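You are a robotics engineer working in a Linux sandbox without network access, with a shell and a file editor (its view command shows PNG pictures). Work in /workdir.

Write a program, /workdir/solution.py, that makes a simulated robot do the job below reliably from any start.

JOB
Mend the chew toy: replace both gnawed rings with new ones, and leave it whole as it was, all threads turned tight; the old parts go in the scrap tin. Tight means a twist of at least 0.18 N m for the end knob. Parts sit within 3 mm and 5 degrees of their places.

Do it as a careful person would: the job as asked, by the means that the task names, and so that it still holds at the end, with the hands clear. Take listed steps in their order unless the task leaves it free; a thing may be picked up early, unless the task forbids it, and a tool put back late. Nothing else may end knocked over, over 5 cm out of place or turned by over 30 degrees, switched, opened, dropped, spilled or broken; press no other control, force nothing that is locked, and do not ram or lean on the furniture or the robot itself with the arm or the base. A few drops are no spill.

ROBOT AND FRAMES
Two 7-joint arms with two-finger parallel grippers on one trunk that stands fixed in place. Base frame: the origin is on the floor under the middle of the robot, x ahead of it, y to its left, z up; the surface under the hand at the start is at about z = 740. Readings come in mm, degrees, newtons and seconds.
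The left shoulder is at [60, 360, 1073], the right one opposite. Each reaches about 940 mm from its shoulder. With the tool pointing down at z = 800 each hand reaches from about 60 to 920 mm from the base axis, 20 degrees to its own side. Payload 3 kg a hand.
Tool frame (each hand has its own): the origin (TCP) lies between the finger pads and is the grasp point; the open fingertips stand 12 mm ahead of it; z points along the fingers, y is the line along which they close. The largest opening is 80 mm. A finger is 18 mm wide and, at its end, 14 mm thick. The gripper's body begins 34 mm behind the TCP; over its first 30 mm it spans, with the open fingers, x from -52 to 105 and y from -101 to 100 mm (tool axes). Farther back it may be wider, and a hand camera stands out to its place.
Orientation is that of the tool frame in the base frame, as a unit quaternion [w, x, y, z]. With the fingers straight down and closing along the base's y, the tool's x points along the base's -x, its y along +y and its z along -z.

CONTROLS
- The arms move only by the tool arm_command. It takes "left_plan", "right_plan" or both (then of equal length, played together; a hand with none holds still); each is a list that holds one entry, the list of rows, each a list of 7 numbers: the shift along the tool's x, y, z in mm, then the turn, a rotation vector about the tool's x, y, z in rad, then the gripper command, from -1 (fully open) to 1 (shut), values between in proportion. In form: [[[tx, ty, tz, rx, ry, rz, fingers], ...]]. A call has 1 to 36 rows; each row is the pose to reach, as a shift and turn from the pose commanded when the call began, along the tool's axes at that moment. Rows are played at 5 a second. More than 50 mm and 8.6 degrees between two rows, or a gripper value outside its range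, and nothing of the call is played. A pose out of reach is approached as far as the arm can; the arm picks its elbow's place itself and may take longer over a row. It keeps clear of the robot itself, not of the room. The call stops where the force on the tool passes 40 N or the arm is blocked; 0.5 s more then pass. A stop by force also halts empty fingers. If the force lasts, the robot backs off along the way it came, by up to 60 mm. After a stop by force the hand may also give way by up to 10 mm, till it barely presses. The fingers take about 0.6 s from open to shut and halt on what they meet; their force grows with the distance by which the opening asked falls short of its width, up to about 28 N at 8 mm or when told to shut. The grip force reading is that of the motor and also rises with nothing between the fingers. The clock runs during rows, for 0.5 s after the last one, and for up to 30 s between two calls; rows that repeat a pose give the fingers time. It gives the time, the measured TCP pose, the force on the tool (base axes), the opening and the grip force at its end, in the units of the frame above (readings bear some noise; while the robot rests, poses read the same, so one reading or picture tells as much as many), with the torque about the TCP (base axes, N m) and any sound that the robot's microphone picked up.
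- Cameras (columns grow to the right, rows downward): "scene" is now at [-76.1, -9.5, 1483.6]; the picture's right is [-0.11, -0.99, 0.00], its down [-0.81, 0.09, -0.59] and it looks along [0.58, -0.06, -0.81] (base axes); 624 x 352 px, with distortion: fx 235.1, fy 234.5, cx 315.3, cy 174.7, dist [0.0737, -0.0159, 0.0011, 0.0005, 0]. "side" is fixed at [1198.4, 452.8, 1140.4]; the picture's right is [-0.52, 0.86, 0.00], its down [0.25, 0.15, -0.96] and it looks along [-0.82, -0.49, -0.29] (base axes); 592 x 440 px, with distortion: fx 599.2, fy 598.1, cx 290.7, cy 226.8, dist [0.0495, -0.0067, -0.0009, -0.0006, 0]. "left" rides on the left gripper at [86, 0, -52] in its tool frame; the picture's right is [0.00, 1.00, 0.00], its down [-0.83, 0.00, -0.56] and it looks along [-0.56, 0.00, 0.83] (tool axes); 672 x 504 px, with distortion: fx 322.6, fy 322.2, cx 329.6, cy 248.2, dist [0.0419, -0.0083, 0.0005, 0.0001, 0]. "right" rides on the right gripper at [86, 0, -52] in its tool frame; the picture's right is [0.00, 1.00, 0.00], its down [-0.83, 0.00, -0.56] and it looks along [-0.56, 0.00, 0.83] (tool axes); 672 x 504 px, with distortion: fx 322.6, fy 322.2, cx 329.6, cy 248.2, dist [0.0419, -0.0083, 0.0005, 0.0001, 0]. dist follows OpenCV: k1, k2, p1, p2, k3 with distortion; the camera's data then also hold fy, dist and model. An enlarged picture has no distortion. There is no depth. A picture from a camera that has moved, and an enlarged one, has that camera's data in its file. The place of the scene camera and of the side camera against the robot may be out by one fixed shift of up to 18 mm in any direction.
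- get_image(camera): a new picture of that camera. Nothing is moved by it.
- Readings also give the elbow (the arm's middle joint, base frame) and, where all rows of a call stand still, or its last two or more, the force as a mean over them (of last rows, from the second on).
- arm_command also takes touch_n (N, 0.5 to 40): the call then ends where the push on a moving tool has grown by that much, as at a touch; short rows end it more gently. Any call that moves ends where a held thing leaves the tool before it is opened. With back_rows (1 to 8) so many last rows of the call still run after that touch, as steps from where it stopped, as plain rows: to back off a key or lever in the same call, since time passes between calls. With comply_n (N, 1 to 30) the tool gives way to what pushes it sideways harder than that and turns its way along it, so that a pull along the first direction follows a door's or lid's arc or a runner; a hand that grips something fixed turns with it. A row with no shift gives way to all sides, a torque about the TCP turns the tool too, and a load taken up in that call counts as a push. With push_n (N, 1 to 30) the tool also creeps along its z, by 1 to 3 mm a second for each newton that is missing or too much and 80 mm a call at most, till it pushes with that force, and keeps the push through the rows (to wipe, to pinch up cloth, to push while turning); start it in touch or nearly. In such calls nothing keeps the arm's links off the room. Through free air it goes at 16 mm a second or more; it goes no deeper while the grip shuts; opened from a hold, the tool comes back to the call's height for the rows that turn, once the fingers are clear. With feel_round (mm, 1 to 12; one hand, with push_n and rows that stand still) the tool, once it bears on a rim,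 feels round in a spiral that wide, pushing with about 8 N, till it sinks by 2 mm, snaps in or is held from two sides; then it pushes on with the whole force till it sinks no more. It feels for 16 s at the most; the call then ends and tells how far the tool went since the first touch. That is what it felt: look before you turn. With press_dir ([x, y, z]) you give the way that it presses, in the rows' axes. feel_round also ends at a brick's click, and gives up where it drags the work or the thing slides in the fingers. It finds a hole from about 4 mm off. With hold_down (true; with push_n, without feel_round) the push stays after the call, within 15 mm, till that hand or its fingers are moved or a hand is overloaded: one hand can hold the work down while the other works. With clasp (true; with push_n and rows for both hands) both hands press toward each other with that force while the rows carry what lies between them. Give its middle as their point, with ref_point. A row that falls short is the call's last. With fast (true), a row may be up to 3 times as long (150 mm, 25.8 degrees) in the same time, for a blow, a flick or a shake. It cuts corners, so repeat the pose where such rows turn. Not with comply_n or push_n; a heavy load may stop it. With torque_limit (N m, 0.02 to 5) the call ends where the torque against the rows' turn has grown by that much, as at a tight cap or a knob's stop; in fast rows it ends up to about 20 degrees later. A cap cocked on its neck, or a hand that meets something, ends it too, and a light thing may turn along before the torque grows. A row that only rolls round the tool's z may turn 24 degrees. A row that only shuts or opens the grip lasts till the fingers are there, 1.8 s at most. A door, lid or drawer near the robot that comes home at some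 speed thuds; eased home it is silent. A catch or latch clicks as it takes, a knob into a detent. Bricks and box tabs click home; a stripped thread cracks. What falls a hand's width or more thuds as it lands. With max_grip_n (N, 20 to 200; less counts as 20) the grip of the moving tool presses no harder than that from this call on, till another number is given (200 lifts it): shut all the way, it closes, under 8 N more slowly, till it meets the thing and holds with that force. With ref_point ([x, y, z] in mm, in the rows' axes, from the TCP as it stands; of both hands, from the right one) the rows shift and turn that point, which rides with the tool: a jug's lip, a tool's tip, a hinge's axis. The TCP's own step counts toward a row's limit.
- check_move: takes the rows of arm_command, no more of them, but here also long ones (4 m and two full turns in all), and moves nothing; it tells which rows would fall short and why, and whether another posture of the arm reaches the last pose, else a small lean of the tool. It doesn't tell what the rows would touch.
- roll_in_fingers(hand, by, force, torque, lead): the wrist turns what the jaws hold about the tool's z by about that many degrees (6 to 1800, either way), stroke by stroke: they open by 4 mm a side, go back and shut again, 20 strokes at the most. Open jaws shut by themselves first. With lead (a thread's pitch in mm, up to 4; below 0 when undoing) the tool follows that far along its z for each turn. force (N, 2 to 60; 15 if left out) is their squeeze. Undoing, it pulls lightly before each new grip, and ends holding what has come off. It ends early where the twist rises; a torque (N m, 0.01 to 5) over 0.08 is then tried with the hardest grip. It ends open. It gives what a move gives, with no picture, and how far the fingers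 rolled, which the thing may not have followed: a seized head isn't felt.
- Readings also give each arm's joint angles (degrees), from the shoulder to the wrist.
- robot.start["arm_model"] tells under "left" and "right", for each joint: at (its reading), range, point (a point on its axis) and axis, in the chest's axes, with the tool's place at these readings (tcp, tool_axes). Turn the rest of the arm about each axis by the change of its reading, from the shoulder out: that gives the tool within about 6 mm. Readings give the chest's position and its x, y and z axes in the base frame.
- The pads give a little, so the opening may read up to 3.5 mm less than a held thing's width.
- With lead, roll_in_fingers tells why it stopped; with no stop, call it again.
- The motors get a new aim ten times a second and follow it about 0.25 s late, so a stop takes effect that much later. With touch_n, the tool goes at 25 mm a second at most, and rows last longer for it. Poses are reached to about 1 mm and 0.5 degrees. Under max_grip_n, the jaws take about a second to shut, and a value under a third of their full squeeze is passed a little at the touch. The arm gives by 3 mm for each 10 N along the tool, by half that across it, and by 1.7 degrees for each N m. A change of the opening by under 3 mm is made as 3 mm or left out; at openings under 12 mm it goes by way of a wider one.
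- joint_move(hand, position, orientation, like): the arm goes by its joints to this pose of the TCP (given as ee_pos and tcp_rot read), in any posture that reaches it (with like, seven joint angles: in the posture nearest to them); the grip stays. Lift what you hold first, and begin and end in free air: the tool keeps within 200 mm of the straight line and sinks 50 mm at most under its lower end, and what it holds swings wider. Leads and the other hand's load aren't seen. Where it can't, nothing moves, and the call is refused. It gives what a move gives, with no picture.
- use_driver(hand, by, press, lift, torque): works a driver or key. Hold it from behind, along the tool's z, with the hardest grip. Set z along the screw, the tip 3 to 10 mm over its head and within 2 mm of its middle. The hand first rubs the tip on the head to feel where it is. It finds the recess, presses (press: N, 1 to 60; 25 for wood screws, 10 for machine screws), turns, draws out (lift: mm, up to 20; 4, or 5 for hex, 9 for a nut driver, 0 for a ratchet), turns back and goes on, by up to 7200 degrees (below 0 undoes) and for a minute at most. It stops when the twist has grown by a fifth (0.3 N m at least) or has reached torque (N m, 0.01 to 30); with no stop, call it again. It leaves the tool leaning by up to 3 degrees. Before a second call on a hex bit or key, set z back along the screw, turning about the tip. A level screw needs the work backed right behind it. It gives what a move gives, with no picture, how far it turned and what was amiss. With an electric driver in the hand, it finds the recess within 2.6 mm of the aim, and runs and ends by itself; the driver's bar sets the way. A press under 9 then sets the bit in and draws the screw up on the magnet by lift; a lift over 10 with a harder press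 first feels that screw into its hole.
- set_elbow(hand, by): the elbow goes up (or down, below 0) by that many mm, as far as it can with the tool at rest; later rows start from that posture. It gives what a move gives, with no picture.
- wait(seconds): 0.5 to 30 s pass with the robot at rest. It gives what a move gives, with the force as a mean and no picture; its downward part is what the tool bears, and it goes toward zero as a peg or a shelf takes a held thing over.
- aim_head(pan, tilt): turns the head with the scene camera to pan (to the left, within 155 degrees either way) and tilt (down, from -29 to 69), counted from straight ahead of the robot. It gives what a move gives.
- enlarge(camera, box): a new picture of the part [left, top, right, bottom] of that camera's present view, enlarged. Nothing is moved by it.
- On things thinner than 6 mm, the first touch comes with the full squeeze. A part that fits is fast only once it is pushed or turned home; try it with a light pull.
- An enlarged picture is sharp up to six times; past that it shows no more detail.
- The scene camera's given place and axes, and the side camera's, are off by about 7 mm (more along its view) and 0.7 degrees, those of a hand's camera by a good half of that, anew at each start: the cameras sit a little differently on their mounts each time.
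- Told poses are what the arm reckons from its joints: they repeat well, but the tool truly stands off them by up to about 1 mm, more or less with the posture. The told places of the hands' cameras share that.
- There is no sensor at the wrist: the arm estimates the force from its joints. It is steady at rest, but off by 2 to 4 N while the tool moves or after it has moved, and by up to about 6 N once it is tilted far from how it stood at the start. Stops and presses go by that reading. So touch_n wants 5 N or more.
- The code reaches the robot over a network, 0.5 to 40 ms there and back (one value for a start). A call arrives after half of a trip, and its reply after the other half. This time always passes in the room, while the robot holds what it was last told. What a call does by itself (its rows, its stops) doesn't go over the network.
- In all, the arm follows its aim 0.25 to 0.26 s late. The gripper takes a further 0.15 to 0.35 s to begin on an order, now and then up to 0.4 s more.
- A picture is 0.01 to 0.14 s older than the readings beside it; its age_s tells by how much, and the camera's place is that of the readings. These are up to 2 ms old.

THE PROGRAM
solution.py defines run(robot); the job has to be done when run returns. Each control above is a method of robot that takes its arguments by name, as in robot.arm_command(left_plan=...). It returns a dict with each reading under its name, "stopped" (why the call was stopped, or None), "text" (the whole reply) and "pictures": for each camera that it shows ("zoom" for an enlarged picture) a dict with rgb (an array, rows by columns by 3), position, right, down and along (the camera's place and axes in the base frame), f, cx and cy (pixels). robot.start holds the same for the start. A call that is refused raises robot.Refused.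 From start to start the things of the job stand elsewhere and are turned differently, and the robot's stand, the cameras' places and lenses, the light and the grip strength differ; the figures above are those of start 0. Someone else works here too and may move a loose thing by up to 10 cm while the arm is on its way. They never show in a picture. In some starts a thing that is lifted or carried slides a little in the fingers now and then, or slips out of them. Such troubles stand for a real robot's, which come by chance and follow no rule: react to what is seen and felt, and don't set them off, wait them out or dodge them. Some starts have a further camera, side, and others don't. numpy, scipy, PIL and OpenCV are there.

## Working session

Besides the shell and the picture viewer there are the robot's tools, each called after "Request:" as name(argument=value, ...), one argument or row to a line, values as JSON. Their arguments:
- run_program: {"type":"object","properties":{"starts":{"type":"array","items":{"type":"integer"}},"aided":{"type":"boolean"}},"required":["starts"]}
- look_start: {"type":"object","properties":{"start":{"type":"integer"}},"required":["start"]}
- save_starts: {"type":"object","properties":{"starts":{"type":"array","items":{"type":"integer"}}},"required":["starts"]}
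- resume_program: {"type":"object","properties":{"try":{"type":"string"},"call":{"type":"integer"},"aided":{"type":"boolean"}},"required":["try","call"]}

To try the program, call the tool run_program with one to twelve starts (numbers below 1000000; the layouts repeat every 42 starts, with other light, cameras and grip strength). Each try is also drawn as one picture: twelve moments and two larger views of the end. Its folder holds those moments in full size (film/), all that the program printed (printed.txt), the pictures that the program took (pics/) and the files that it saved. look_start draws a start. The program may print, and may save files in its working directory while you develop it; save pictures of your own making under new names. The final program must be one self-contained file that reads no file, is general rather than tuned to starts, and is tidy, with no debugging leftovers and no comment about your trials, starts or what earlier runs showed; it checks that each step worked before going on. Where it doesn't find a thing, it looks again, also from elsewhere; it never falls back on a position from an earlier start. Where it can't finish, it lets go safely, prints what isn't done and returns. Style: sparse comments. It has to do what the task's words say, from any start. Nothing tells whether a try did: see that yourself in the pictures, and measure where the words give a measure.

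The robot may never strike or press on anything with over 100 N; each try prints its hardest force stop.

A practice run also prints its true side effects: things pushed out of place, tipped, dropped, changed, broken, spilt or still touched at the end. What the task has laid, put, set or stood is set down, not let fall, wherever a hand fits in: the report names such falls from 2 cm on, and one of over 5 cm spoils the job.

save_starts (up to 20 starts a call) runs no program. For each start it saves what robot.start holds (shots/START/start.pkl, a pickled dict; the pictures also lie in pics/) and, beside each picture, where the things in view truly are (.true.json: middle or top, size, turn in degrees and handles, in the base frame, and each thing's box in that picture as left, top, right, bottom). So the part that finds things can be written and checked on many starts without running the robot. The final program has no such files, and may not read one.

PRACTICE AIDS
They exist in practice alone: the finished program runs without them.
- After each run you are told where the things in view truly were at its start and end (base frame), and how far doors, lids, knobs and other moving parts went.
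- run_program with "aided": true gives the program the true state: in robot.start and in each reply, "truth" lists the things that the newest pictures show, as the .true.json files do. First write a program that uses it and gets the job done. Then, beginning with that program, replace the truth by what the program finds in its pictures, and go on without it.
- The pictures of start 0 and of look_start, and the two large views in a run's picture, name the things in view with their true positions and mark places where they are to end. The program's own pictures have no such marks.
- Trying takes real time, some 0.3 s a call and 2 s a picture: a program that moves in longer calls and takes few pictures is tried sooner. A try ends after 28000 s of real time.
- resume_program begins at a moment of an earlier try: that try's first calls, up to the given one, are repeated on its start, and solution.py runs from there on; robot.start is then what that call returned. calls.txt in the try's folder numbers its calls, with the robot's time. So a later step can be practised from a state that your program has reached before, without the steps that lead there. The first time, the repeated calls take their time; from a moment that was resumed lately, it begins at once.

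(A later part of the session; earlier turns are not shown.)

```bash
cd /workdir && cat src/b_move.py
```

```text
# ---------------------------------------------------------------- obstacles

class Trouble(Exception):
    """A step did not work out."""


class Blocked(Trouble):
    """A move met something."""


class Leg(namedtuple('Leg', 'paths skip extra', defaults=((), 0.0))):
    """Tool paths to choose from, the things that they may come near, and their own costs."""

    def arrays(self, which):
        pos, rot = (np.array([[pose[k] for pose in path] for path in self.paths]) for k in (0, 1))
        return pos[which], rot[which], np.broadcast_to(self.extra, len(pos))[which]


Plan = namedtuple('Plan', 'cost path posture')


def level(rings):
    return TABLE + BASE_HEIGHT + rings * RING_HEIGHT


def depth_below(name, axis):
    """How far a part reaches below its centre when its axis points that way."""
    radius, height = kind_of(name)[:2]
    return (radius - 1) * norm(axis[..., :2]) + (height / 2 - 1) * np.abs(axis[..., 2]) + 1


def carry_way(start, goal, turn, bend, height, count):
    """Tool poses on a way that bends aside and keeps to a height between its ends."""
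    k, line = np.arange(1, count + 1) / count, goal[0] - start[0]
    pos = start[0] + np.outer(k, line) + np.outer(bend * np.sin(np.pi * k), toward(bearing(line) + 90))
    knots = np.minimum(np.array([0, 25, 85]) / (norm(line[:2]) + 1), [0, 0.15, 0.49])
    pos[:, 2] = np.interp(k, np.append(knots, 1 - knots[::-1]), np.repeat([start[0][2], height, goal[0][2]], 2))
    tilts = np.degrees(np.arcsin([start[1][2, 0], goal[1][2, 0]]))
    return pos, tool_axes(bearing(start[1][:, 0]) + k * turn, np.interp(k, [0, 1], tilts))


class Room:
    """Where things are known to be."""

    def __init__(self):
        self.leaflet = self.tin = None  # x, y and turn
        self.spots = {}  # the toy and the loose parts on the table
        self.scrapped = {}
        self.stack = ['nub 1', 'gnawed 1', 'spacer', 'gnawed 2', 'nub 2', 'knob']
        self.slack = 0.0  # degrees by which the knob is undone
        self.bare, self.avoided = np.zeros((0, 3)), []
        self.mishaps = []  # tool poses at which something was in the way

    @property
    def knob_level(self):
        return level(5) + PITCH * np.clip(self.slack, 0, THREAD_TURN) / 360

    def place_of(self, name):
        return self.tin if name == 'tin' else at(self.spots[name], 0)

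    def move_tin(self, place):
        place = at(place, self.tin[2] + wrap(place[2] - self.tin[2], 180))
        turn = spin(UP, place[2] - self.tin[2])[:2, :2]
        self.scrapped = {name: place[:2] + turn @ (xy - self.tin[:2]) for name, xy in self.scrapped.items()}
        self.tin = place

    def parking(self, name):
        """Some free spots on the bare table, and how awkward each is."""
        xy, inside, spots = self.bare[:, :2], self.bare[:, 2], self.bare * [1, 1, 0] + TABLE * UP
        gap = self.gap(spots, (name,))
        cost = norm(xy - self.spots['toy']) / 60 + np.where(gap < 45, np.inf, 0)
        cost += 8 * np.clip([1 - gap / 85, 1 - self.leaflet_gap(spots) / 130, 1 - inside / 120], 0, None).sum(0)
        cost += np.clip(np.hypot(xy[:, 0], np.abs(xy[:, 1]) + 200) - 740, 0, None) / 15
        cost += sum(40.0 * (norm(xy - spot) < 70) for spot in self.avoided)
        chosen, costs = [], []
        while len(chosen) < 9 and np.isfinite(cost).any():
            chosen.append(xy[cost.argmin()])
            costs.append(cost.min())
            cost[norm(xy - chosen[-1]) < 70] = np.inf
        return chosen, costs

    def hazard(self, p):
        """How badly a part would land if it fell from these points."""
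        edge = KDTree(self.bare[:, :2]).query(p[..., :2])[0]
        return np.clip((50 - self.gap(p * [1, 1, 0] + TABLE * UP)) / 12, 0, 2) + np.clip(edge / 12, 0, 6)

    def leaflet_gap(self, p):
        d = (p - at(self.leaflet, TABLE)) @ spin(UP, self.leaflet[2])
        beyond = np.maximum(np.abs(d[..., 0]) - LEAFLET_WIDTH / 2, 0)
        top = LEAFLET_SLOPE[1:]
        gaps = []
        for low in (np.zeros(2), np.array([top[0], 0])):
            k = np.clip((d[..., 1:] - low) @ (top - low) / norm(top - low) ** 2, 0, 1)
            gaps.append(norm(d[..., 1:] - low - k[..., None] * (top - low)))
        return np.hypot(beyond, np.minimum(*gaps))

    def tin_gap(self, p):
        """Distance from the tin; inside it, the distance from its wall, below 0."""
        d = np.abs((p - at(self.tin, TABLE)) @ spin(UP, self.tin[2])) - TIN_SIZE * [0.5, 0.5, 1]
        outside = norm(np.maximum(d, 0))
        return np.where(outside > 0, outside, d[..., :2].max(-1))

    def gap(self, p, skip=()):
        """Distance of points from the nearest thing that stands on the table."""
        if not len(self.bare):
            return np.maximum(p[..., 2] - TABLE - LEAFLET_SLOPE[2], 200 - p[..., 0])
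        gaps = [self.leaflet_gap(p) - 5]
        if 'tin' not in skip:
            gaps.append(self.tin_gap(p))
        for xy, radius, height in self.drums(skip):
            gaps.append(np.hypot(np.maximum(norm(p[..., :2] - xy) - radius, 0),
                                 np.maximum(p[..., 2] - TABLE - height, 0)))
        return np.min(gaps, 0)

    def drums(self, skip=()):
        """The round things on the table, each as place, radius and height."""
        for name, xy in self.spots.items():
            if name == 'toy' and name not in skip:
                yield xy, kind_of('knob').radius, BASE_HEIGHT + sum(kind_of(part).height for part in self.stack)
                yield xy, AXLE_RADIUS + 4, AXLE_HEIGHT + 4
            elif name not in skip:
                yield xy, *kind_of(name)[:2]

    def bad_luck(self, pos, rot):
        """A cost for tool paths that pass where something was in the way before."""
        return sum(12.0 * ((norm(pos - p) < 60) & ((rot * r).sum((-1, -2)) > 2.8)).any(1) for p, r in self.mishaps)


# ---------------------------------------------------------------- one hand

class Hand:
    """Plans and runs the moves of one arm."""

    def __init__(self, link, room, name):
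        start = link.robot.start
        self.link, self.room, self.name = link, room, name
        self.arm = Arm(start['arm_model'][name], np.array(start['chest position']), start['chest axes'])
        self.other = None
        self.opening = self.width
        self.part, self.tilt = None, 0.0
        self.sag = 0.0  # how much lower than usual the held part reaches
        self.aim = self.pose
        self.rest = self.joints

    def reading(self, key):
        return np.array(self.link.state[f'{self.name}_{key}'], float)

    @property
    def pose(self):
        return self.reading('ee_pos'), Rotation.from_quat(np.roll(self.reading('tcp_rot'), -1)).as_matrix()

    @property
    def joints(self):
        return self.reading('joint angles')

    @property
    def width(self):
        return float(self.reading('gripper_width'))

    @property
    def heading(self):
        return bearing(self.pose[1][:, 0])

    @property
    def resting(self):
        return np.abs(self.joints - self.rest).max() < 8

    @property
    def holding(self):
        return self.width > 30 and self.reading('gripper_force') > 0.8

    def underside(self, name):
        """Where a part's underside is when it is held as it should be."""
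        return self.pose[0] + spin(UP, self.heading) @ kind_of(name).hold

    def balls(self, q):
        """Centres and radii of the balls round the arm, then those round the fingers and their load."""
        pos, rot, body = self.arm.forward(q)
        half = self.opening / 2
        tips = [((0, side * (half + y), z), 11) for side in (1, -1) for y, z in ((7, 4), (14, -14), (20, -28))]
        if self.part:
            tips.append(((0, 0, 3), kind_of(self.part).radius))
        centres, radii = (np.array(column, float) for column in zip(*tips))
        return (body, self.arm.radius), (pos[:, None] + centres @ rot.transpose(0, 2, 1), radii)

    def clearance(self, q, skip=(), other=None):
        """Room round each posture. What is skipped may be neared by the gripper, not by the arm."""
        (body, radius), (tips, tip_radius) = self.balls(q)
        hand = self.arm.link == 6
        height = body[..., 2] - radius - TABLE
        gaps = [self.room.gap(body[:, ~hand]) - radius[~hand],
                self.room.gap(body[:, hand], skip) - radius[hand],
                2 * (self.room.gap(tips, skip) - tip_radius) - 6,
                height[:, ~hand] + 5,
                np.hypot(body[..., 0] + 90, body[..., 1]) - radius - 90,
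                SIDE_LIMIT - np.abs(body[..., 1]) - radius]
        if 'table' not in skip:
            gaps += [height[:, hand] + 10, tips[..., 2] - tip_radius - TABLE + 10]
        theirs = self.other.arm.forward(self.other.joints if other is None else other)[2][0]
        square = (body ** 2).sum(-1)[..., None] + (theirs ** 2).sum(-1) - 2 * body @ theirs.T
        apart = np.sqrt(np.maximum(square, 0)) - self.other.arm.radius
        if 'hands' in skip:
            apart[:, np.outer(hand, hand)] = np.inf
        return np.concatenate(gaps + [0.7 * (apart.min(-1) - radius) - 12], 1).min(1)

    def strain(self, q, skip=(), other=None):
        """How near postures come to a collision, a joint's end or the full stretch; 100 and more is too near."""
        gap, room = self.clearance(q, skip, other), self.arm.joint_room(q)
        cost = (12 * np.clip(1 - gap / 70, 0, None) ** 3 + 1.5 * np.clip(16 - gap, 0, None)
                + 6 * np.clip(1 - room / 25, 0, None) ** 2 + 6 * np.clip((60 - q[:, 3]) / 25, 0, None) ** 2
                + (np.abs(q[:, [0, 1, 2, 4]]) / [110, 130, 110, 130]) ** 2 @ np.ones(4))
        return cost + 100 * ((gap < -9) | (room < 3) | (q[:, 3] < 34))

    def trace(self, q, pos, rot, skip, other=None):
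        """Follows a row of poses from each posture; gives the last postures and the worst strain on each way."""
        q, worst = q.copy(), np.zeros(len(q))
        for k in range(pos.shape[1]):
            live = worst < 100
            if live.any():
                q[live], reached = self.arm.follow(q[live], pos[live, k], rot[live, k])
                worst[live] = np.maximum(worst[live], self.strain(q[live], skip, other) + 100 * ~reached)
        return q, np.where(worst < 100, worst, np.inf)

    def plan(self, leg, other=None, near=None):
        """The easiest of a leg's paths and the posture to begin it in, or None."""
        starts = [self.arm.postures(*path[0]) for path in leg.paths]
        which = np.repeat(np.arange(len(starts)), [len(s) for s in starts])
        if not len(which):
            return None
        q, (pos, rot, extra) = np.concatenate(starts), leg.arrays(which)
        cost = self.trace(q, pos, rot, leg.skip, other)[1] + extra + self.room.bad_luck(pos, rot)
        cost += norm(q - self.joints) / 90 if near is None else norm(q - near) / 30
        best = cost.argmin()
        return Plan(cost[best], leg.paths[which[best]], q[best]) if np.isfinite(cost[best]) else None

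    def carry(self, leg, limit):
        """Takes the held part level, low and round other things to one of a leg's paths, and gives that path."""
        choices = []
        for index, path in enumerate(leg.paths):
            turns = wrap(bearing(path[0][1][:, 0]) - self.heading) + np.array([0, 360, -360])
            choices += itertools.product([index], turns[np.abs(turns) < (200 if self.tilt else 330)],
                                         (0, 50, -50, 110, -110), TABLE + np.array([50, 95, 160]))
        pos, rot = map(np.array, zip(*(carry_way(self.aim, leg.paths[k][0], *how, 16) for k, *how in choices)))
        turn = np.degrees(Rotation.from_matrix(rot[:, 0].transpose(0, 2, 1) @ rot[:, 1]).magnitude())
        pace = np.maximum(norm(np.gradient(pos, axis=1)) / 22, turn[:, None] / 7)
        *path, extra = leg.arrays([choice[0] for choice in choices])
        cost = extra + (pace * (self.room.hazard(pos) + (pos[..., 2] - TABLE) / 500)).sum(1)
        cost += 3 * self.room.hazard(path[0][:, 0]) + self.room.bad_luck(*path)
        for batch in np.array_split(cost.argsort(), 8):
            if cost[batch[0]] > limit:
                break
            q, worst = self.trace(np.tile(self.joints, (len(batch), 1)), pos[batch], rot[batch], ('table',))
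            cost[batch] += np.maximum(worst, self.trace(q, path[0][batch], path[1][batch], leg.skip)[1])
            limit = min(limit, cost[batch].min())
        best = cost.argmin()
        if cost[best] > limit:
            return None
        index, *how = choices[best]
        self.play(list(zip(*carry_way(self.aim, leg.paths[index][0], *how, int(16 * pace[best].max()) + 1))))
        return leg.paths[index]

    def reach(self, pos, rot):
        plan = self.plan(Leg([[(pos, rot)]]))
        if plan is None:
            raise Trouble(f'the {self.name} arm has no room')
        return plan.posture

    def route(self, goal, barred):
        """Postures that lead clear of everything to the goal. The margin tapers off toward a tight end."""
        start = self.joints
        raised = np.linspace(start, goal, 4)
        pos, rot, _ = self.arm.forward(raised)
        given = self.clearance(raised[::3]) - 4
        barred = [posture for posture in barred if norm(raised[::3] - posture).min() > 22]

        def free(a, b, margin):
            q = np.linspace(a, b, int(np.abs(b - a).max() / 2) + 2)
            if any(norm(q - posture).min() < 20 for posture in barred):
                return False
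            away = norm(self.arm.forward(q)[0][:, None] - pos[::3])
            return (self.clearance(q) >= np.minimum(margin, (given + margin * away / 400).min(1))).all()

        inward = unit((self.arm.shoulder - pos) * [1, 1, 0])
        vias = [raised.mean(0)]
        for rise in (30, 70, 120, 190, 280):
            raised, _ = self.arm.follow(raised, pos + rise * (UP + 0.15 * inward), rot)
            vias += list(raised[[0, 3, 1, 2]])
        for margin in (45, 32, 22):
            way = self.join(start, goal, vias, partial(free, margin=margin))
            if way:
                return way
        raise Trouble(f'no clear way for the {self.name} arm')

    def join(self, start, goal, vias, free):
        """Grows ways from both ends, by the given postures and then by random ones, till they meet."""
        trees = [[[start]], [[goal]]]
        for count in range(400):
            tree = trees[count % 2]
            via = vias[count] if count < len(vias) else RANDOM.normal(tree[RANDOM.integers(len(tree))][-1], 14)
            via = np.clip(via, self.arm.low + 5, self.arm.high - 5)
            if self.strain(via[None])[0] > 25:
                continue
            met = []
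            for tree in trees:
                for way in [tree[0]] + sorted(tree[1:], key=lambda way: norm(way[-1] - via))[:2]:
                    if free(way[-1], via):
                        tree.append(way + [via])
                        met.append(way)
                        break
            if len(met) == 2:
                rest, way = met[0][1:] + [via] + met[1][::-1], [start]
                while rest:
                    skip = next((k for k in range(len(rest) - 1, 0, -1) if free(way[-1], rest[k])), 0)
                    way, rest = way + [rest[skip]], rest[skip + 1:]
                return way[1:]
        return None

    def travel(self, goal):
        """Goes to a posture in short joint moves, so that the arm stays on the checked way."""
        barred = []
        for _ in range(5):
            try:
                for via in self.route(goal, barred):
                    steps = int(np.abs(via - self.joints).max() / 50) + 1
                    for q in np.linspace(self.joints, via, steps + 1)[1:]:
                        self.joint_move(q)
                return
            except Blocked:
                barred += [q, (q + self.joints) / 2]
                self.rise(25)
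        raise Trouble(f'the {self.name} arm could not get through')

    def retire(self):
        if not self.resting:
            self.travel(self.rest)

    def joint_move(self, q):
        pos, rot, _ = self.arm.forward(q)
        quat = np.roll(Rotation.from_matrix(rot[0]).as_quat(), 1)
        reply = self.link.call('joint_move', hand=self.name, position=pos[0].tolist(),
                               orientation=quat.tolist(), like=q.tolist())
        self.aim = self.pose if reply['stopped'] else (pos[0], rot[0])
        self.check_load()
        if reply['stopped']:
            raise Blocked(reply['stopped'])

    def check_load(self):
        if self.part and not self.holding:
            self.link.call('wait', seconds=1)
            if not self.holding:
                self.part = None
                raise Trouble('the part left the fingers')

    def play(self, poses, **options):
        for first in range(0, len(poses), 36):
            origin, axes = self.aim
            chunk = poses[first:first + 36]
            rows = [[*((pos - origin) @ axes).tolist(), *Rotation.from_matrix(axes.T @ rot).as_rotvec().tolist(),
                     float(np.clip(1 - self.opening / 40, -1, 1))] for pos, rot in chunk]
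            reply = self.link.call('arm_command', **{f'{self.name}_plan': [rows]}, **options)
            short = 'out of reach' in reply['text']
            self.aim = self.pose if reply['stopped'] or short else chunk[-1]
            self.check_load()
            if reply['stopped'] or norm(self.aim[0] - chunk[-1][0]) > 5:
                raise Blocked(reply['stopped'] or 'a pose is out of reach')

    def move(self, pos, rot=None, step=25.0, turn=7.0, **options):
        """A straight move of the tool, by so many mm and degrees a row."""
        origin, axes = self.aim
        twist = Rotation.from_matrix(axes.T @ (axes if rot is None else rot)).as_rotvec()
        count = int(max(norm(pos - origin) / step, np.degrees(norm(twist)) / turn)) + 1
        self.play([(origin + k * (pos - origin), axes @ Rotation.from_rotvec(k * twist).as_matrix())
                   for k in np.arange(1, count + 1) / count], **options)

    def settle(self, pos, rot):
        """A careful move, then a correction for what the readings say is missing."""
        self.move(pos, rot, step=5, touch_n=TOUCH)
        for _ in range(2):
            miss = pos - self.pose[0]
            if norm(miss) > 0.5:
                self.move(self.aim[0] + np.clip(0.8 * miss, -2, 2))

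    def lower(self, depth, step):
        """Goes down till it touches; tells whether that was about the whole way."""
        goal = self.aim[0] - depth * UP
        with suppress(Blocked):
            self.move(goal, step=step, touch_n=TOUCH)
        return self.pose[0][2] < goal[2] + step

    def rise(self, height, step=12.0):
        self.move(self.aim[0] + height * UP, step=step)

    def twist(self, angle, pitch=0.0):
        """Turns the upright tool about its own axis, anticlockwise from above, following a thread."""
        pos, rot = self.aim
        count = int(abs(angle) / 22) + 1
        self.play([(pos + pitch * a / 360 * UP, rot @ spin(UP, -a)) for a in angle * np.arange(1, count + 1) / count])

    def press(self, force):
        """Bears down on the spot with about that force; gives how far the aim was shifted for it."""
        origin, spot, idle = self.aim[0], self.pose[0], self.reading('contact_force')[2]
        for _ in range(7):
            missing = force - abs(self.reading('contact_force')[2] - idle)
            drift = (spot - self.pose[0])[:2]
            if missing < 2.5 and norm(drift) < 0.6:
                break
            self.move(self.aim[0] + at(drift, -np.clip(0.35 * missing, 0, 4)))
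        return self.aim[0] - origin

    def grip(self, opening):
        self.opening = opening
        self.play([self.aim] * 2)
        return self.width

    def release(self, slack):
        self.part = None
        self.grip(min(self.width + slack, 80))


class Link:
    """The robot's calls and its newest readings."""

    def __init__(self, robot):
        self.robot, self.state = robot, robot.start

    def call(self, control, **arguments):
        try:
            reply = getattr(self.robot, control)(**arguments)
        except self.robot.Refused as refusal:
            raise Blocked(str(refusal)) from refusal
        if 'clock' in reply:
            self.state = reply
        return reply
```

```bash
cd /workdir && cat src/d_find.py src/e_eyes.py
```

```text
# ---------------------------------------------------------------- finding shapes

# faces: (colour, points, the share of them that has to show it); drop: how far a border sinks where it faces the camera
Shape = namedtuple('Shape', 'faces border normals drop')
Sight = namedtuple('Sight', 'score place')  # a place is x, y and a turn
Lie = namedtuple('Lie', 'score centre axis')


def circles(radii, z, count=12):
    return np.concatenate([radius * toward(np.arange(count) * 360 / count) + z * UP for radius in radii])


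def drum(radius, height):
    return np.concatenate([circles([radius], z, 16) for z in (0, height)])


def round_shape(faces, *rims):
    """A shape with round borders, each given as radius, height and drop."""
    rays = toward(np.arange(0, 360, 11.25))
    return Shape(faces, np.concatenate([radius * rays + z * UP for radius, z, _ in rims]),
                 np.tile(rays, (len(rims), 1)), np.repeat([drop for *_, drop in rims], len(rays)))


def part_shape(name, z, held=False):
    """A ring or the knob, lying flat with its underside at a height. A held ring's hole is seen through."""
    radius, height = kind_of(name)[:2]
    top = z + height
    if name == 'knob':
        return round_shape([('knob', circles([21], top), 0.8), ('pale', circles([5, 11], top), 0.2)],
                           (radius - 1, top - 2, height - 4))
    return round_shape([(name.split()[0], circles([15], top), 0.8)], (radius, top - 1, height - 2),
                       (-HOLE_RADIUS, top, height) if held else (HOLE_RADIUS, top, 0))


def axle_shape(stack):
    """The axle where it stands out of its topmost ring."""
    low, tip = level(len(stack)), TABLE + AXLE_HEIGHT - 4
    return round_shape([('knob', circles([2], tip, 4), 0.9), (stack[-1].split()[0], circles([13, 18], low), 0.7)],
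                       (AXLE_RADIUS, tip, tip + 7 - low))


def rectangle_shape(middle, long, short, wood):
    """A pale rectangle, given by its middle and its half sides, and points of the table beside it."""
    k = np.linspace(-0.8, 0.8, 12)[:, None]
    sides = ((long, short), (-long, short), (short, long), (-short, long))
    face = [middle + a * long + b * short for a in np.linspace(-0.8, 0.8, 5) for b in (-0.7, 0, 0.7)]
    return Shape([('pale', np.array(face), 0.8), ('wood', np.array(wood), 0.5)],
                 np.concatenate([middle + out + k * along for out, along in sides]),
                 np.repeat([unit(out) for out, _ in sides], len(k), 0), np.zeros(4 * len(k)))


def tin_shape():
    short, long, _ = np.diag(TIN_SIZE / 2)
    rim = (TABLE + TIN_SIZE[2]) * UP
    around = [rim + a * long + b * short for a in (-1.2, 0, 1.2) for b in (-1.3, 0, 1.3) if a or b]
    return rectangle_shape(rim, long, short, around)


def leaflet_shape():
    return rectangle_shape(TABLE * UP + LEAFLET_SLOPE / 2, np.array([LEAFLET_WIDTH / 2, 0, 0]), LEAFLET_SLOPE / 2,
                           [(x, 25, TABLE) for x in range(-160, 161, 40)])


def grid(middle, reach, step, turns=(0,)):
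    steps = np.arange(-reach, reach + step / 2, step)
    return np.stack(np.meshgrid(middle[0] + steps, middle[1] + steps, turns), -1).reshape(-1, 3)


def placed(points, places):
    return points @ spin(UP, -places[..., 2]) + places[..., None, :] * [1, 1, 0]


def outline(view, shape, places):
    points, normals = placed(shape.border, places), placed(shape.normals, places * UP)
    facing = ((view.position - points) * normals).sum(-1) > 0
    return points - (facing * shape.drop)[..., None] * UP, normals


def seen_mean(values):
    """A mean in which what is out of view counts as doubtful."""
    return np.nan_to_num(values, nan=0.4).mean(-1)


def rate(view, shape, places, blur):
    """From 0 to 1, how well the colours and the edges in a picture bear out the shape at each place."""
    scores = np.ones(len(places))
    for chunk in np.array_split(np.arange(len(places)), len(places) // 10000 + 1):
        for colour, points, share in shape.faces:
            if len(chunk):
                shown = seen_mean(view.sample(placed(points, places[chunk]), view.masks[colour])) / share
                scores[chunk] *= np.minimum(shown, 1) * (shown > 0.55)
                chunk = chunk[shown > 0.55]
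        if len(chunk):
            points, normals = outline(view, shape, places[chunk])
            inner, outer = (view.sample(points + side * blur * normals, view.shades) for side in (-1, 1))
            scores[chunk] *= seen_mean(np.tanh((norm(inner - outer) / 0.25) ** 2))
    return scores


def refine(view, shape, place, reach):
    """Draws a shape's border to the strongest edges near it."""
    points, normals = outline(view, shape, place)
    offsets = np.linspace(-reach, reach, 33)
    profile = view.sample(points[:, None] + offsets[:, None] * normals[:, None], view.shades)
    slope = norm(np.gradient(profile, axis=1)) * (1 - 0.5 * (offsets / reach) ** 2)
    clear = np.isfinite(slope).all(1)
    if clear.sum() < 10:
        return place
    points, normals = points[clear], normals[clear]
    edges = view.project(points + offsets[slope[clear].argmax(1), None] * normals)
    sink = (points - placed(shape.border[clear], place)) * UP
    tangents = np.cross(normals, np.cross(*placed(shape.normals[[0, 24]], place * UP)))
    across = unit(view.project(points + tangents) - view.project(points))[:, ::-1] * [1, -1]
    across *= (norm(points - view.position) / view.focal[0])[:, None]

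    def misses(change):
        moved = placed(shape.border[clear], place + change[:3]) + sink + change[3] * normals
        return np.append(((view.project(moved) - edges) * across).sum(-1), change * [0.03, 0.03, 0.3, 0.5])

    return place + least_squares(misses, np.zeros(4), loss='soft_l1', f_scale=reach / 8).x[:3]


def find(view, shape, places, step, count=1):
    """The best sights of a shape among places that lie a step apart."""
    scores, sights = rate(view, shape, places, step), []
    while len(sights) < count + 2 and scores.max(initial=0) > 0.3:
        place = places[scores.argmax()]
        scores[norm(places - place) < 30] = 0
        for reach in (1.5 * step + 1, 0.5 * step + 1.5):
            place = refine(view, shape, place, reach)
        blur = max(1.5, step / 2, 1.6 * norm(view.position - placed(shape.border, place).mean(0)) / view.focal[0])
        sights.append(Sight(rate(view, shape, place[None], blur)[0], place))
    return sorted(sights, key=lambda sight: -sight.score)[:count]


def best_of(sights, least):
    """The distinct places of the sights that score well enough, the best first."""
    places = []
    for score, place in sorted(sights, key=lambda sight: -sight.score):
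        if score >= least and all(norm((place - other)[:2]) > 30 for other in places):
            places.append(place)
    return places


def rate_lies(view, name, centres, axes, blur):
    """Like rate, for a part that lies any way up."""
    radius, height = kind_of(name)[:2]
    sight, mask = view.position - centres, view.masks[name.split()[0]]
    along = (sight * axes).sum(-1, keepdims=True)
    across, face = sight - along * axes, np.sign(along) * axes
    cos, sin, _ = toward(np.arange(0, 360, 15)).T[..., None, None]
    rays = unit(cos * across + sin * np.cross(axes, across))
    ends = np.clip(4 * (radius / norm(across)[:, None] - cos), -1, 1) * face

    def border(points, normals):
        inner, outer = (view.sample(points + side * blur * normals, view.shades) for side in (-1, 1))
        return seen_mean((view.sample(points - blur * normals, mask) * np.tanh((norm(inner - outer) / 0.3) ** 2)).T)

    top, shown = centres + height / 2 * face, np.abs(along[:, 0]) / norm(sight)
    score = border(centres + (radius - 0.5) * rays + (height / 2 - 0.5) * ends, rays + ends)
    score *= seen_mean(view.sample(top + 0.7 * radius * rays, mask).T)
    if name != 'knob':
        return score * (1 - 0.3 * shown * (1 - border(top + HOLE_RADIUS * rays, -rays)))
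    label = np.minimum(4 * seen_mean(view.sample(top + 11 * rays, view.masks['pale']).T), 1)
    return score * (1 - 0.3 * shown * np.abs(label - (along[:, 0] > 0)))


def find_lie(views, name, centres):
    """The best fit of a part in any attitude, bred from guesses at these centres."""
    centres = centres[np.mean([view.sample(centres, view.masks[name.split()[0]]) > 0.5 for view in views], 0) > 0.4]
    if not len(centres):
        return Lie(0, None, None)
    guesses = np.hstack([RANDOM.choice(centres, 40000), RANDOM.normal(size=(40000, 3))])
    for blur in np.geomspace(5, 1.5, 10):
        centres, axes = guesses[:, :3], unit(guesses[:, 3:])
        centres[:, 2] = np.maximum(centres[:, 2], TABLE + depth_below(name, axes))
        scores = np.array([rate_lies(view, name, centres, axes, blur) for view in views])
        order = np.argsort(-scores.sum(0))
        best = np.hstack([centres, axes])[order[:int(12 * blur ** 2)]]
        spread = blur ** 1.5 * np.repeat([0.3, 0.015], 3)
        guesses = np.vstack([best, RANDOM.normal(RANDOM.choice(best, 3000), spread)])
    centre, axis = best[0].reshape(2, 3)
    return Lie(np.percentile(scores[:, order[0]], 70), centre, -axis if name != 'knob' and axis[2] < 0 else axis)


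def hide_fingers(view, pose, width):
    for side, (near, far) in itertools.product((1, -1), (((-1, 16, 12), (-1, 18, -8)), ((7, 18, -8), (18, 41, -36)))):
        corners = [(x, side * (width / 2 + y), z) for *span, z in (near, far) for y in span for x in (-10.5, 10.5)]
        view.hide(pose[0] + np.array(corners) @ pose[1].T)


class Eyes:
    """Finds things with the hands' cameras and keeps the room up to date."""

    def __init__(self, link, room):
        self.link, self.room = link, room
        self.lenses = {name: [] for name in HANDS}
        self.leaflet_score = 0.0

    def look(self, hand, hide_part=True):
        picture = self.link.call('get_image', camera=hand.name)['pictures'][hand.name]
        lenses = self.lenses[hand.name]
        if hand.part is None and len(lenses) < 5:
            lens, misses = find_lens(picture, hand.pose, hand.width)
            if misses.std() < 0.5:
                lenses.append(lens)
        view = View(picture, np.median(lenses or [np.zeros(6)], 0))
        hide_fingers(view, hand.pose, hand.width)
        if hand.part and hide_part:
            radius, height = kind_of(hand.part)[:2]
            doubt = 0 if hand.tilt == kind_of(hand.part).tilt else 12
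            view.hide(hand.underside(hand.part) + drum(radius + 3 + doubt, height + doubt))
        return view

    def look_down(self, hand, xy, height, side=None):
        """Looks at a spot from above or from a side. The leaflet is left out, since it shows drawings of the parts."""
        paths, extra = [], []
        for heading, lean in itertools.product(range(0, 360, 30), (0, 14, 28, 40)):
            away = toward(heading + 180 if side is None else side)
            rot = spin(np.cross(UP, away), lean) @ tool_axes(heading, 24)
            camera = at(xy, TABLE + height) + height * np.tan(np.radians(lean)) * away
            paths.append([(camera - rot @ CAMERA, rot)])
            extra.append(lean / 4 if side is None else (40 - lean) / 2)
        plan = hand.plan(Leg(paths, (), extra))
        if plan:
            hand.travel(plan.posture)
        view = self.look(hand)
        if not len(self.room.bare):
            self.adjust_leaflet(view)
        view.hide(placed(leaflet_shape().border, self.room.leaflet))
        return view

    def overviews(self, hand):
        """Views of the table in front of the leaflet, each from another place."""
        spots = [(-30, 180, 0), (240, 170, 0), (100, 320, 0), (-190, 140, 0), (400, 200, 0), (100, 70, 0)]
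        for spot in placed(np.array(spots), self.room.leaflet):
            yield self.look_down(hand, spot, 480), spot

    def sights(self, view, name, middle, reach, count=1):
        if name == 'tin':
            return find(view, tin_shape(), grid(middle, reach, 7, range(0, 180, 7)), 7)
        if name == 'toy' and 'knob' not in self.room.stack:
            return find(view, axle_shape(self.room.stack), grid(middle, reach, 2.5), 2.5)
        shape = part_shape('knob', self.room.knob_level) if name == 'toy' else part_shape(name, TABLE)
        return find(view, shape, grid(middle, reach, 3), 3, count)

    def find_leaflet(self, hand):
        sights = []
        for xy, heading in (((600, 270), -90), ((450, 330), -70), ((700, 150), -105), ((420, 100), -50)):
            hand.travel(hand.reach(at(xy, TABLE + 390), tool_axes(heading, 74)))
            sights += find(self.look(hand), leaflet_shape(), grid((600, -150), 360, 12, range(-60, 61, 4)), 12)
            if best_of(sights, 0.85):
                break
        if not best_of(sights, 0.6):
            raise Trouble('the leaflet is not to be seen, so no way round it is safe')
        self.room.leaflet = best_of(sights, 0.6)[0]

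    def adjust_leaflet(self, view):
        """A view from above tells the leaflet's place better than one from afar."""
        shape, place = leaflet_shape(), self.room.leaflet
        for reach in (22, 7):
            place = refine(view, shape, place, reach)
        old, new = rate(view, shape, np.array([self.room.leaflet, place]), 3)
        if new > max(old, self.leaflet_score):
            self.room.leaflet, self.leaflet_score = place, new

    def survey(self, hand):
        """Finds the toy, the new rings, the tin and the bare parts of the table."""
        self.find_leaflet(hand)
        wanted, sights, views = {'toy': 1, 'tin': 1, 'treat': 2}, defaultdict(list), []
        for view, spot in self.overviews(hand):
            views.append(view)
            for name, count in wanted.items():
                sights[name] += self.sights(view, name, spot, 400, count)
            if len(views) > 1 and all(len(best_of(sights[name], 0.9)) >= count for name, count in wanted.items()):
                break
        found = {name: best_of(sights[name], 0.72) for name in wanted}
        for name, count in wanted.items():
            if len(found[name]) < count:
                raise Trouble(f'a thing is not to be seen: {name}')
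        toy = found['toy'][0][:2]
        near, far = sorted((place[:2] for place in found['treat'][:2]), key=lambda xy: norm(xy - toy))
        self.room.tin, self.room.spots = found['tin'][0], {'toy': toy, 'treat 1': near, 'treat 2': far}
        self.room.bare = self.bare_spots(views)
        return len(self.room.bare) > 0

    def bare_spots(self, views):
        """Spots on the table's top, and how far inside they lie. The floor is wooden too, but darker."""
        cells = grid(self.room.spots['toy'], 400, 10) + TABLE * UP
        wood = np.array([view.sample(cells, view.masks['wood']) for view in views])
        shade = np.array([view.sample(cells, view.shades)[:, 1] for view in views])
        wood *= shade > np.array([np.percentile(s[w > 0.5], 70) - 0.45 for s, w in zip(shade, wood)])[:, None]
        things = np.concatenate([placed(tin_shape().border, self.room.tin)[:, :2], list(self.room.spots.values()),
                                 placed(np.outer([-0.5, 0.5], [LEAFLET_WIDTH, 0, 0]), self.room.leaflet)[:, :2]])
        between = Delaunay(things).find_simplex(cells[:, :2]) >= 0
        top = (between | (np.fmin.reduce(wood) > 0.5)).reshape(81, 81)
        inside = 10 * ndimage.distance_transform_edt(np.pad(ndimage.binary_fill_holes(top), 1))[1:-1, 1:-1]
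        safe = ndimage.binary_propagation(between.reshape(top.shape), mask=inside > 45) & (inside > 45)
        return np.column_stack([cells[safe.ravel(), :2], inside[safe]])

    def note(self, view, name, middle, reach):
        """Updates a thing's place from a view; tells whether it was seen."""
        taken = [xy for other, xy in self.room.spots.items() if other != name and name not in ('toy', 'tin')]
        for place in best_of(self.sights(view, name, middle, reach, 3), 0.72):
            if name == 'tin':
                self.room.move_tin(place)
                return True
            if all(norm(place[:2] - xy) > 35 for xy in taken) and self.room.tin_gap(at(place, TABLE)) > 10:
                self.room.spots[name] = place[:2]
                return True
        return False

    def search(self, hand, name, near):
        """Looks for a thing round a spot, then all over the table."""
        return (self.note(self.look_down(hand, near, 340), name, near, 200)
                or any(self.note(view, name, spot, 400) for view, spot in self.overviews(hand)))

    def lie_in(self, views, name, centres):
        """Fits a part to views in which the toy and the part's twin are blanked out."""
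        room = self.room
        unlike = [other for other in room.spots if other.split()[0] not in ('toy', name.split()[0])]
        known = list(room.drums(unlike)) + [(xy, kind_of(other).radius, 18) for other, xy in room.scrapped.items()]
        for view, (xy, radius, height) in itertools.product(views, known):
            view.hide(at(xy, TABLE) + drum(radius, height))
        lie = find_lie(views, name, centres)
        return lie if lie.score > 0.57 else None

    def locate(self, hand, name, near):
        """Finds a part however it lies: first from afar, then from all sides."""
        for view, spot in itertools.chain([(self.look_down(hand, near, 340), near)], self.overviews(hand)):
            lie = self.lie_in([view], name, grid(spot, 400, 4) + (TABLE + 12) * UP)
            if lie:
                views = [self.look_down(hand, lie.centre, 240, side) for side in (0, 90, 180, 270)]
                lie = self.lie_in(views, name, RANDOM.normal(lie.centre, 15, (20000, 3)))
            if lie:
                return lie
        raise Trouble(f'{name} is not to be seen')

    def spot(self, hand, name):
        """Looks at a thing from close by; gives how far it is from where it was thought to be."""
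        old, posture = self.room.place_of(name), hand.joints
        seen = self.note(self.look(hand), name, old, 120)
        if not seen and not self.search(hand, name, old):
            raise Trouble(f'the {name} is not to be seen')
        change = self.room.place_of(name) - old
        if norm(change) > 13:
            raise Trouble(f'the {name} does not stay put')
        if not seen:
            hand.travel(posture)
        return change[:2]

    def vacant(self, hand, xy):
        """Whether a spot shows nothing but wood."""
        view = self.look(hand)
        wood = view.sample(at(xy, 0) + circles([12, 25, 38], TABLE + 7), view.masks['wood'])
        return (wood < 0.5).sum() < 6

    def ring_offset(self, hand):
        """How far the held ring is from its place in the fingers; None if it is askew."""
        pos = hand.underside(hand.part)
        shape = part_shape(hand.part, pos[2], held=True)
        places = best_of(find(self.look(hand, False), shape, grid(pos, 12, 1.5), 1.5), 0.5)
        return at(places[0] - pos, 0) if places else None

    def new_in_tin(self, view, name):
        """Notes a ring that lies in the tin besides the known ones; tells whether there is one."""
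        places = grid(self.room.tin, 70, 2.5)
        places = places[self.room.tin_gap(places + TABLE * UP) < -15]
        for place in best_of(find(view, part_shape(name, TIN_FLOOR), places, 2.5, 2), 0.5):
            if all(norm(place[:2] - xy) > 20 for xy in self.room.scrapped.values()):
                self.room.scrapped[name] = place[:2]
                return True
        return False

    def tops_axle(self, hand, name):
        """Whether a part lies on the axle, over the known ones."""
        shape = part_shape(name, self.room.knob_level) if name == 'knob' else axle_shape(self.room.stack + [name])
        return bool(best_of(find(self.look(hand), shape, grid(self.room.spots['toy'], 25, 2.5), 2.5), 0.72))

    def knob_clings(self, hand):
        """Whether the knob has gone along with one of the opened fingers."""
        view, (pos, rot), aside = self.look(hand), hand.pose, np.arange(-40, 41.0)
        teal = np.nan_to_num(view.sample(pos + rot @ [20, 0, 8] + np.outer(aside, rot[:, 1]), view.masks['knob']))
        return abs(teal @ aside) > 4 * teal.sum()

    def spacer_height(self, hand):
        """The height at which the spacer shows under the held knob."""
        view, heights = self.look(hand), np.arange(level(0), level(5), 0.5)
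        side = self.room.place_of('toy') + kind_of('spacer').radius * toward(hand.heading + np.arange(-35, 36, 5))
        band = np.nan_to_num(view.sample(side + heights[:, None, None] * UP, view.masks['spacer'])).mean(1)
        if band.sum() < 8:
            raise Trouble('the toy does not show under the knob')
        return band @ heights / band.sum()
```

```bash
cd /workdir && cat ex/dbg.py ex/drop.py an.sh dr.sh t_lie.py data.py; df -h . | tail -1; du -sh runs
```

```text
import os, json, time, traceback
np.set_printoptions(precision=1, suppress=True, linewidth=220)
_LOG=open('log.txt','w') if 'runs' in os.getcwd() else None
START=int(os.getcwd().split('start')[-1]) if _LOG else -1
D=dict(n=0,truth=[],looks=[],t=0)
def log(*a): print(D['n'],*a,file=_LOG,flush=True)
def hook(cls,name,after=None,before=None):
    f=getattr(cls,name)
    def g(self,*a,**k):
        if before: before(self,*a,**k)
        try: r=f(self,*a,**k)
        except Trouble as e:
            if not getattr(e,'told',0): e.told=1; log('!! TROUBLE in',name,':',e,'<',' '.join(x.name for x in traceback.extract_tb(e.__traceback__) if x.name!='g'))
            raise
        if after: after(self,r,*a,**k)
        return r
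    setattr(cls,name,g)
def _called(self,r,control,**k):
    D['n']+=1; D['t']=r.get('clock',D['t'])
    if r.get('truth'):
        was,D['truth']=D['truth'],[t for t in r['truth'] if 'centre' in t]
        inside={x.name for x in traceback.extract_stack()}
        for t in D['truth']:
            for u in was:
                if t['name']==u['name'] and not t['name'].endswith(('ring','knob','shirt','scrap')) and norm(np.subtract(t['centre'],u['centre']))>(2.5 if 'axle' in t['name'] else 0) and not('axle' in t['name'] and inside&{'make_tight','knob_lifts_off','stroke','seize_knob'}) and sum(x['name']==t['name'] for x in was+D['truth'])==2:
                    log('!  moved',t['name'],u['centre'],t['centre'],control,[x.name for x in traceback.extract_stack() if x.name!='g'][-6:-2])
            if t['name']=='leaflet' and control!='get_image':
                rm=Room(); rm.leaflet=at(t['centre']+96.5*toward(t['yaw']-90),t['yaw']+180)
                for h in D['hands']:
                    (b,rad),_=h.balls(h.joints[None]); g=rm.leaflet_gap(b[0])-rad
                    if g.min()<12 and 'stroke' not in inside: log('!  near leaflet',h.name,round(g.min(),1),'ball',g.argmin(),'link',h.arm.link[g.argmin()])
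        for h in D.get('hands',()):
            old=D.get(h.name); D[h.name]=None
            if h.part and h.holding:
                p,R=h.pose; t=min(D['truth'],key=lambda t:norm(t['centre']-p)+1000*(h.part.split()[0] not in t['name']))
                now=np.append((t['centre']-p)@spin(UP,h.heading),t.get('tilt',0)); D[h.name]=now
                if old is not None and (norm((now-old)[:3])>2.6 or abs(now-old)[3]>3 and 'gnawed' not in h.part): log('!  slide',h.part,control,old,now)
    extra=[l for l in r['text'].split('\n') if not l.startswith(('clock','left_','right_','chest','head','left joints','right joints','taken','stops so far','hardest press','stopped in')) and 'times; it' not in l]
    if (extra or r['stopped']) and not any(x.name=='knob_gap' for x in traceback.extract_stack()): log('!  #',control,'|',r['stopped'],'|',extra)
    if control=='joint_move':
        d=np.abs(np.array(r[k['hand']+'_joint angles'])-k['like']).max()
        if d>12: log('!  posture off by',round(d),np.array(k['like']),r[k['hand']+'_joint angles'])
hook(Link,'call',_called)
_jm=Hand.joint_move
def _joint_move(s,q):
    try: _jm(s,q)
    except Blocked:
        Q=np.linspace(s.joints,q,6); log('!  blocked',s.name,s.joints,q,s.other.joints,s.clearance(Q),s.arm.forward(Q)[0][:,2]); raise
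Hand.joint_move=_joint_move
def _save(s,step):
    import pickle
    if _LOG: pickle.dump((D.setdefault('step',0),vars(s.room),s.eyes.lenses,s.hand.name,[({k:v for k,v in vars(h).items() if k not in('link','room','arm','other')},vars(h.arm)) for h in s.hands]),open(f"state_{D['n']}.pkl",'wb'))
    D['step']+=1
hook(Job,'persist',None,_save)
hook(Job,'__init__',lambda s,r,robot:D.update(hands=s.hands,job=s))
def _looked(self,v,hand,*a):
    p,R=hand.pose; who=[x.name for x in traceback.extract_stack() if x.name not in('g','_looked','<lambda>','<genexpr>')]
    D['looks'].append(dict(n=D['n'],label=who[-1],up=who[-2],hand=hand.name,pos=p.tolist(),rot=R.tolist(),width=hand.width,lens=np.median(self.lenses[hand.name] or [np.zeros(6)],0).tolist(),part=hand.part,stack=list(self.room.stack),spots={k:v.tolist() for k,v in self.room.spots.items()},scrapped={k:v.tolist() for k,v in self.room.scrapped.items()},leaflet=np.ravel(self.room.leaflet).tolist(),lost=D.get('lost'),truth=[{k:t[k] for k in ('name','centre','yaw','tilt') if k in t} for t in D['truth']]))
    if _LOG: json.dump(D['looks'],open('looks.json','w'))
hook(Eyes,'look',_looked)
def tr(*names): return ' | '.join(f"{t['name'][:6]} {[int(v) for v in t['centre']]} y{int(t['yaw'])} t{t['tilt']}" for t in D['truth'] if any(n in t['name'] for n in names))
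def true_of(name): return tr({'toy':'axle'}.get(name,name.split()[0]))
_find=find
def find(view,shape,places,step,count=1):
    S=_find(view,shape,places,step,count); D['scores']=' '.join(f'{s.score:.2f}' for s in S); return S
hook(Eyes,'note',lambda s,r,view,name,mid,reach:log('   note' if r else '!  note',name,r,D['scores'],s.room.place_of(name) if r else '',true_of(name)))
hook(Eyes,'sights',lambda s,r,view,name,mid,reach,count=1:reach>300 and log('   sights',name,[(f'{x.score:.2f}',x.place.round().tolist()) for x in r]))
hook(Eyes,'find_leaflet',lambda s,r,h:log('   leaflet',D['scores'],s.room.leaflet))
def _surveyed(s,r,h):
    log('   survey',s.room.spots,s.room.tin,len(s.room.bare))
    if _LOG: np.save('bare.npy',s.room.bare)
hook(Eyes,'survey',_surveyed)
_fl=find_lie
def find_lie(views,name,centres):
    t=time.process_time(); r=_fl(views,name,centres)
    log('!  lie',name,len(views),round(r.score,2),r.centre,r.score and (round(np.degrees(np.arccos(r.axis[2]))),round(bearing(r.axis))),true_of(name),f'{time.process_time()-t:.1f}s'); return r
hook(Hand,'lower',lambda s,r,d,step:log('      lowered',r,s.pose[0]-D['p0'],s.pose[0]-s.aim[0]),lambda s,*a,**k:D.update(p0=s.pose[0]))
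hook(Job,'set_right',lambda s,r,n,l:log('!  righted',s.hand.name,s.hand.tilt,round(s.hand.sag,1),s.hand.pose[1][:,2].round(2).tolist(),true_of(n)))
hook(Hand,'check_load',None,lambda s:s.part and not s.holding and log('!  slack',s.width,s.reading('gripper_force')))
hook(Eyes,'vacant',lambda s,r,h,xy:log('   vacant' if r else '!  vacant',r,xy))
hook(Eyes,'ring_offset',lambda s,r,h:log('   held',r,D['scores'],h.underside(h.part),true_of(h.part)))
hook(Eyes,'new_in_tin',lambda s,r,v,n:log('   in tin' if r else '!  in tin',r,D['scores'],s.room.scrapped,tr('gnawed')))
hook(Eyes,'tops_axle',lambda s,r,h,n:log('   tops' if r else '!  tops',n,r,D['scores'],tr('axle'),true_of(n)))
hook(Eyes,'knob_clings',lambda s,r,h:log('!  clings' if r else '   clings',r))
hook(Job,'knob_gap',lambda s,r:log('   gap' if abs(r)<1.2 else '!  gap',round(r,1),tr('axle','knob')))
hook(Eyes,'spacer_height',lambda s,r,h:log('   band',round(r,1),h.pose[0],tr('axle','knob')))
hook(Hand,'twist',lambda s,r,angle,pitch=0:pitch and abs(angle)!=4 and log('      twist',round(angle,1),'T',s.link.state[s.name+'_ft_torque'][2],'F',s.reading('contact_force'),'p',s.pose[0],'aim',s.aim[0]))
hook(Job,'close_on',lambda s,r,n:n!='knob' and log('      grip',s.hand.name,n,s.hand.width,s.hand.reading('gripper_force')))
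hook(Job,'approach',lambda s,r,*a,**k:log('      at',s.hand.name,s.hand.pose[0],'heading',round(s.hand.heading),'clear',s.hand.clearance(s.hand.joints[None],a[0].skip)))
_cw=carry_way
def carry_way(a,b,turn,bend,height,count):
    D['way']=(turn,bend,height,count); D['poses']=_cw(a,b,turn,bend,height,count); return D['poses']
def _carried(s,r,leg,limit):
    if not r: return log('!  no carry',s.part,round(limit))
    q,w=s.trace(D['q0'][None],D['poses'][0][None],D['poses'][1][None],('table',)); e=np.abs(q[0]-s.joints).max()
    log('!  carried' if e>20 else '      carried',np.array(D['way']),'hazard',s.room.hazard(D['poses'][0]).sum().round(1),'strain',w,'off',round(e),s.joints)
hook(Hand,'carry',_carried,lambda s,*a:D.update(q0=s.joints))
hook(Eyes,'adjust_leaflet',lambda s,r,v:log('   adjusted',s.room.leaflet,round(s.leaflet_score,2),[at(t['centre']+96.5*toward(t['yaw']-90),wrap(t['yaw']+180)) for t in D['truth'] if t['name']=='leaflet']))
hook(Job,'recover',None,lambda s,n:D.update(lost=n))
hook(Job,'bring',None,lambda s,n,g:log('== bring',n,g,'t',D['t']))
for _n in ('survey','screw_down','make_tight','recover','back_off','withdraw'):
    hook(Job,_n,None,lambda s,*a,_n=_n:log('==',_n,*a,'t',D['t'],s.hand.pose[0],s.hand.width))

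# drops the held part on purpose, mostly at bad places
_R=np.random.default_rng(int(time.time())); _play=Hand.play; D['drops']={}; ATTEMPTS=25
def _dropping(s,poses,**o):
    inside={x.name for x in traceback.extract_stack()}
    key=(D['step'],s.part)
    if s.part and s.part not in s.room.stack and len(poses)>2 and not inside&{'stroke','knob_lifts_off','lower','twist','set_right'} and D['drops'].get(key,0)<DROPS and s.tilt==kind_of(s.part).tilt:
        P=np.array([p for p,_ in poses]); g=np.minimum(np.abs(s.room.gap(P*[1,1,0]+TABLE*UP)),99); far=norm(P[:,:2]-s.room.spots['toy'])
        bad=np.flatnonzero((g<20)&(far>8)&(_R.random(len(P))<0.4))
        if len(bad):
            k=_R.choice(bad); D['drops'][key]=D['drops'].get(key,0)+1; name=s.part
            _play(s,poses[:k+1]); s.part=None; s.opening=80; _play(s,[s.aim]*8); s.link.call('get_image',camera='scene')
            log('!! DROP',name,P[k],'gap',round(g[k]),'axle',round(far[k]),'->',true_of(name),tr('axle'))
            D['step']-=1; _save(D['job'],None)
            raise Trouble(f'dropped on purpose {D["n"]}')
    _play(s,poses,**o)
Hand.play=_dropping
DROPS=1
#!/bin/bash
# anomalies of runs
for d in "$@"; do echo "--- $d: $(cat $d/printed.txt | tail -3 | cut -c1-200) [$(grep -c . $d/calls.txt) calls]"; grep '!' $d/log.txt | cut -c1-${W:-170} | head -${N:-14}; done
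for d in "$@"; do echo "-- $d $(tail -1 $d/printed.txt | cut -c1-100)"; grep -E "DROP|lie .* 4 0|TROUBLE|! +#|moved|near leaf|blocked|righted|slack" $d/log.txt | grep -v "on purpose\|heard: thud" | sed 's/the commanded pose.*//' | cut -c1-${W:-165} | head -${N:-30}; done
exec(open('data.py').read())
E_=Eyes(None,Room())
for l in looks(sys.argv[1],('look_down',)):
    if not l.get('lost') or not int(sys.argv[2])<=l['n']<=int(sys.argv[3]): continue
    v=view_of(l); hide_fingers(v,l['pose'],l['width']); v.hide(placed(leaflet_shape().border,np.array(l['leaflet'])))
    R=E_.room; R.stack=l['stack']; R.spots={k:np.array(x) for k,x in l['spots'].items()}; R.scrapped={k:np.array(x) for k,x in l['scrapped'].items()}
    mid=v.position+v.axes[:,2]*(TABLE-v.position[2])/v.axes[2,2]; C=grid(mid,400,4)+752*UP
    E_.lie_in([v],l['lost'],C[:1]); L=find_lie([v],l['lost'],C)
    print(l['run'],l['n'],l['lost'],round(L.score,2),L.centre,[t['centre'] for t in l['truth'] if l['lost'].split()[0] in t['name']])
"""loads pictures with truth: exec(open('data.py').read())"""
import json,glob,os,pickle,time,sys
for f in sorted(glob.glob('src/*.py')): exec(open(f).read())
np.set_printoptions(precision=2, suppress=True, linewidth=220)
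def pic(f):
    p=json.load(open(f[:-4]+'.json')); p['rgb']=cv2.imread(f)[:,:,::-1].copy(); return p
def looks(pattern,labels=None):
    for d in sorted(glob.glob(pattern)):
        if not os.path.exists(d+'/looks.json'): continue
        L=json.load(open(d+'/looks.json'))
        F=sorted([f for f in glob.glob(d+'/pics/*.png') if ('left' in f or 'right' in f) and '/000_' not in f],key=lambda f:int(os.path.basename(f).split('_')[0]))
        for l,f in zip(L,F):
            if labels is None or l['label'] in labels:
                l['file']=f; l['run']=d[5:]; l['pose']=(np.array(l['pos']),np.array(l['rot'])); yield l
def view_of(l): return View(pic(l['file']),np.array(l['lens']))
def show(ims,cols=3,scale=0.7,out='v/a.jpg'):
    from mont import mont
    mont([np.clip(i,0,255).astype(np.uint8) for i in ims],cols,out,scale)
def dots(im,px,col=(255,0,0),r=1):
    for p in np.reshape(px,(-1,2)):
        if np.isfinite(p).all(): cv2.circle(im,(int(round(p[0]*8)),int(round(p[1]*8))),r*8,col,-1,cv2.LINE_AA,3)
def text(im,s,y=18): cv2.putText(im,s,(5,y),0,0.6,(255,255,0),2)
def job_of(state,start=None):
    """a Job at a saved state, with both arms at rest, for planning only"""
    step,room,lenses,name,hands=pickle.load(open(state,'rb'))
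    class Rb: pass
    rb=Rb(); rb.start={}
    s=Job.__new__(Job); s.link,s.room=Link(rb),Room(); vars(s.room).update(room); s.hands=[]
    for h,a in hands:
        H=Hand.__new__(Hand); H.arm=Arm.__new__(Arm); vars(H).update(h,link=s.link,room=s.room); vars(H.arm).update(a); s.hands.append(H); put(H,H.rest)
    s.hands[0].other,s.hands[1].other=s.hands[::-1]; s.hand=s.hands[HANDS.index(name)]; s.eyes=Eyes(s.link,s.room)
    return s
def put(H,q):
    p,R,_=H.arm.forward(q); H.aim=(p[0],R[0])
    H.link.state.update({H.name+'_joint angles':q,H.name+'_ee_pos':p[0],H.name+'_tcp_rot':np.roll(Rotation.from_matrix(R[0]).as_quat(),1),H.name+'_gripper_width':H.opening})
/dev/vda        252G  3.3G   78G   4% /
1.7G	runs
```

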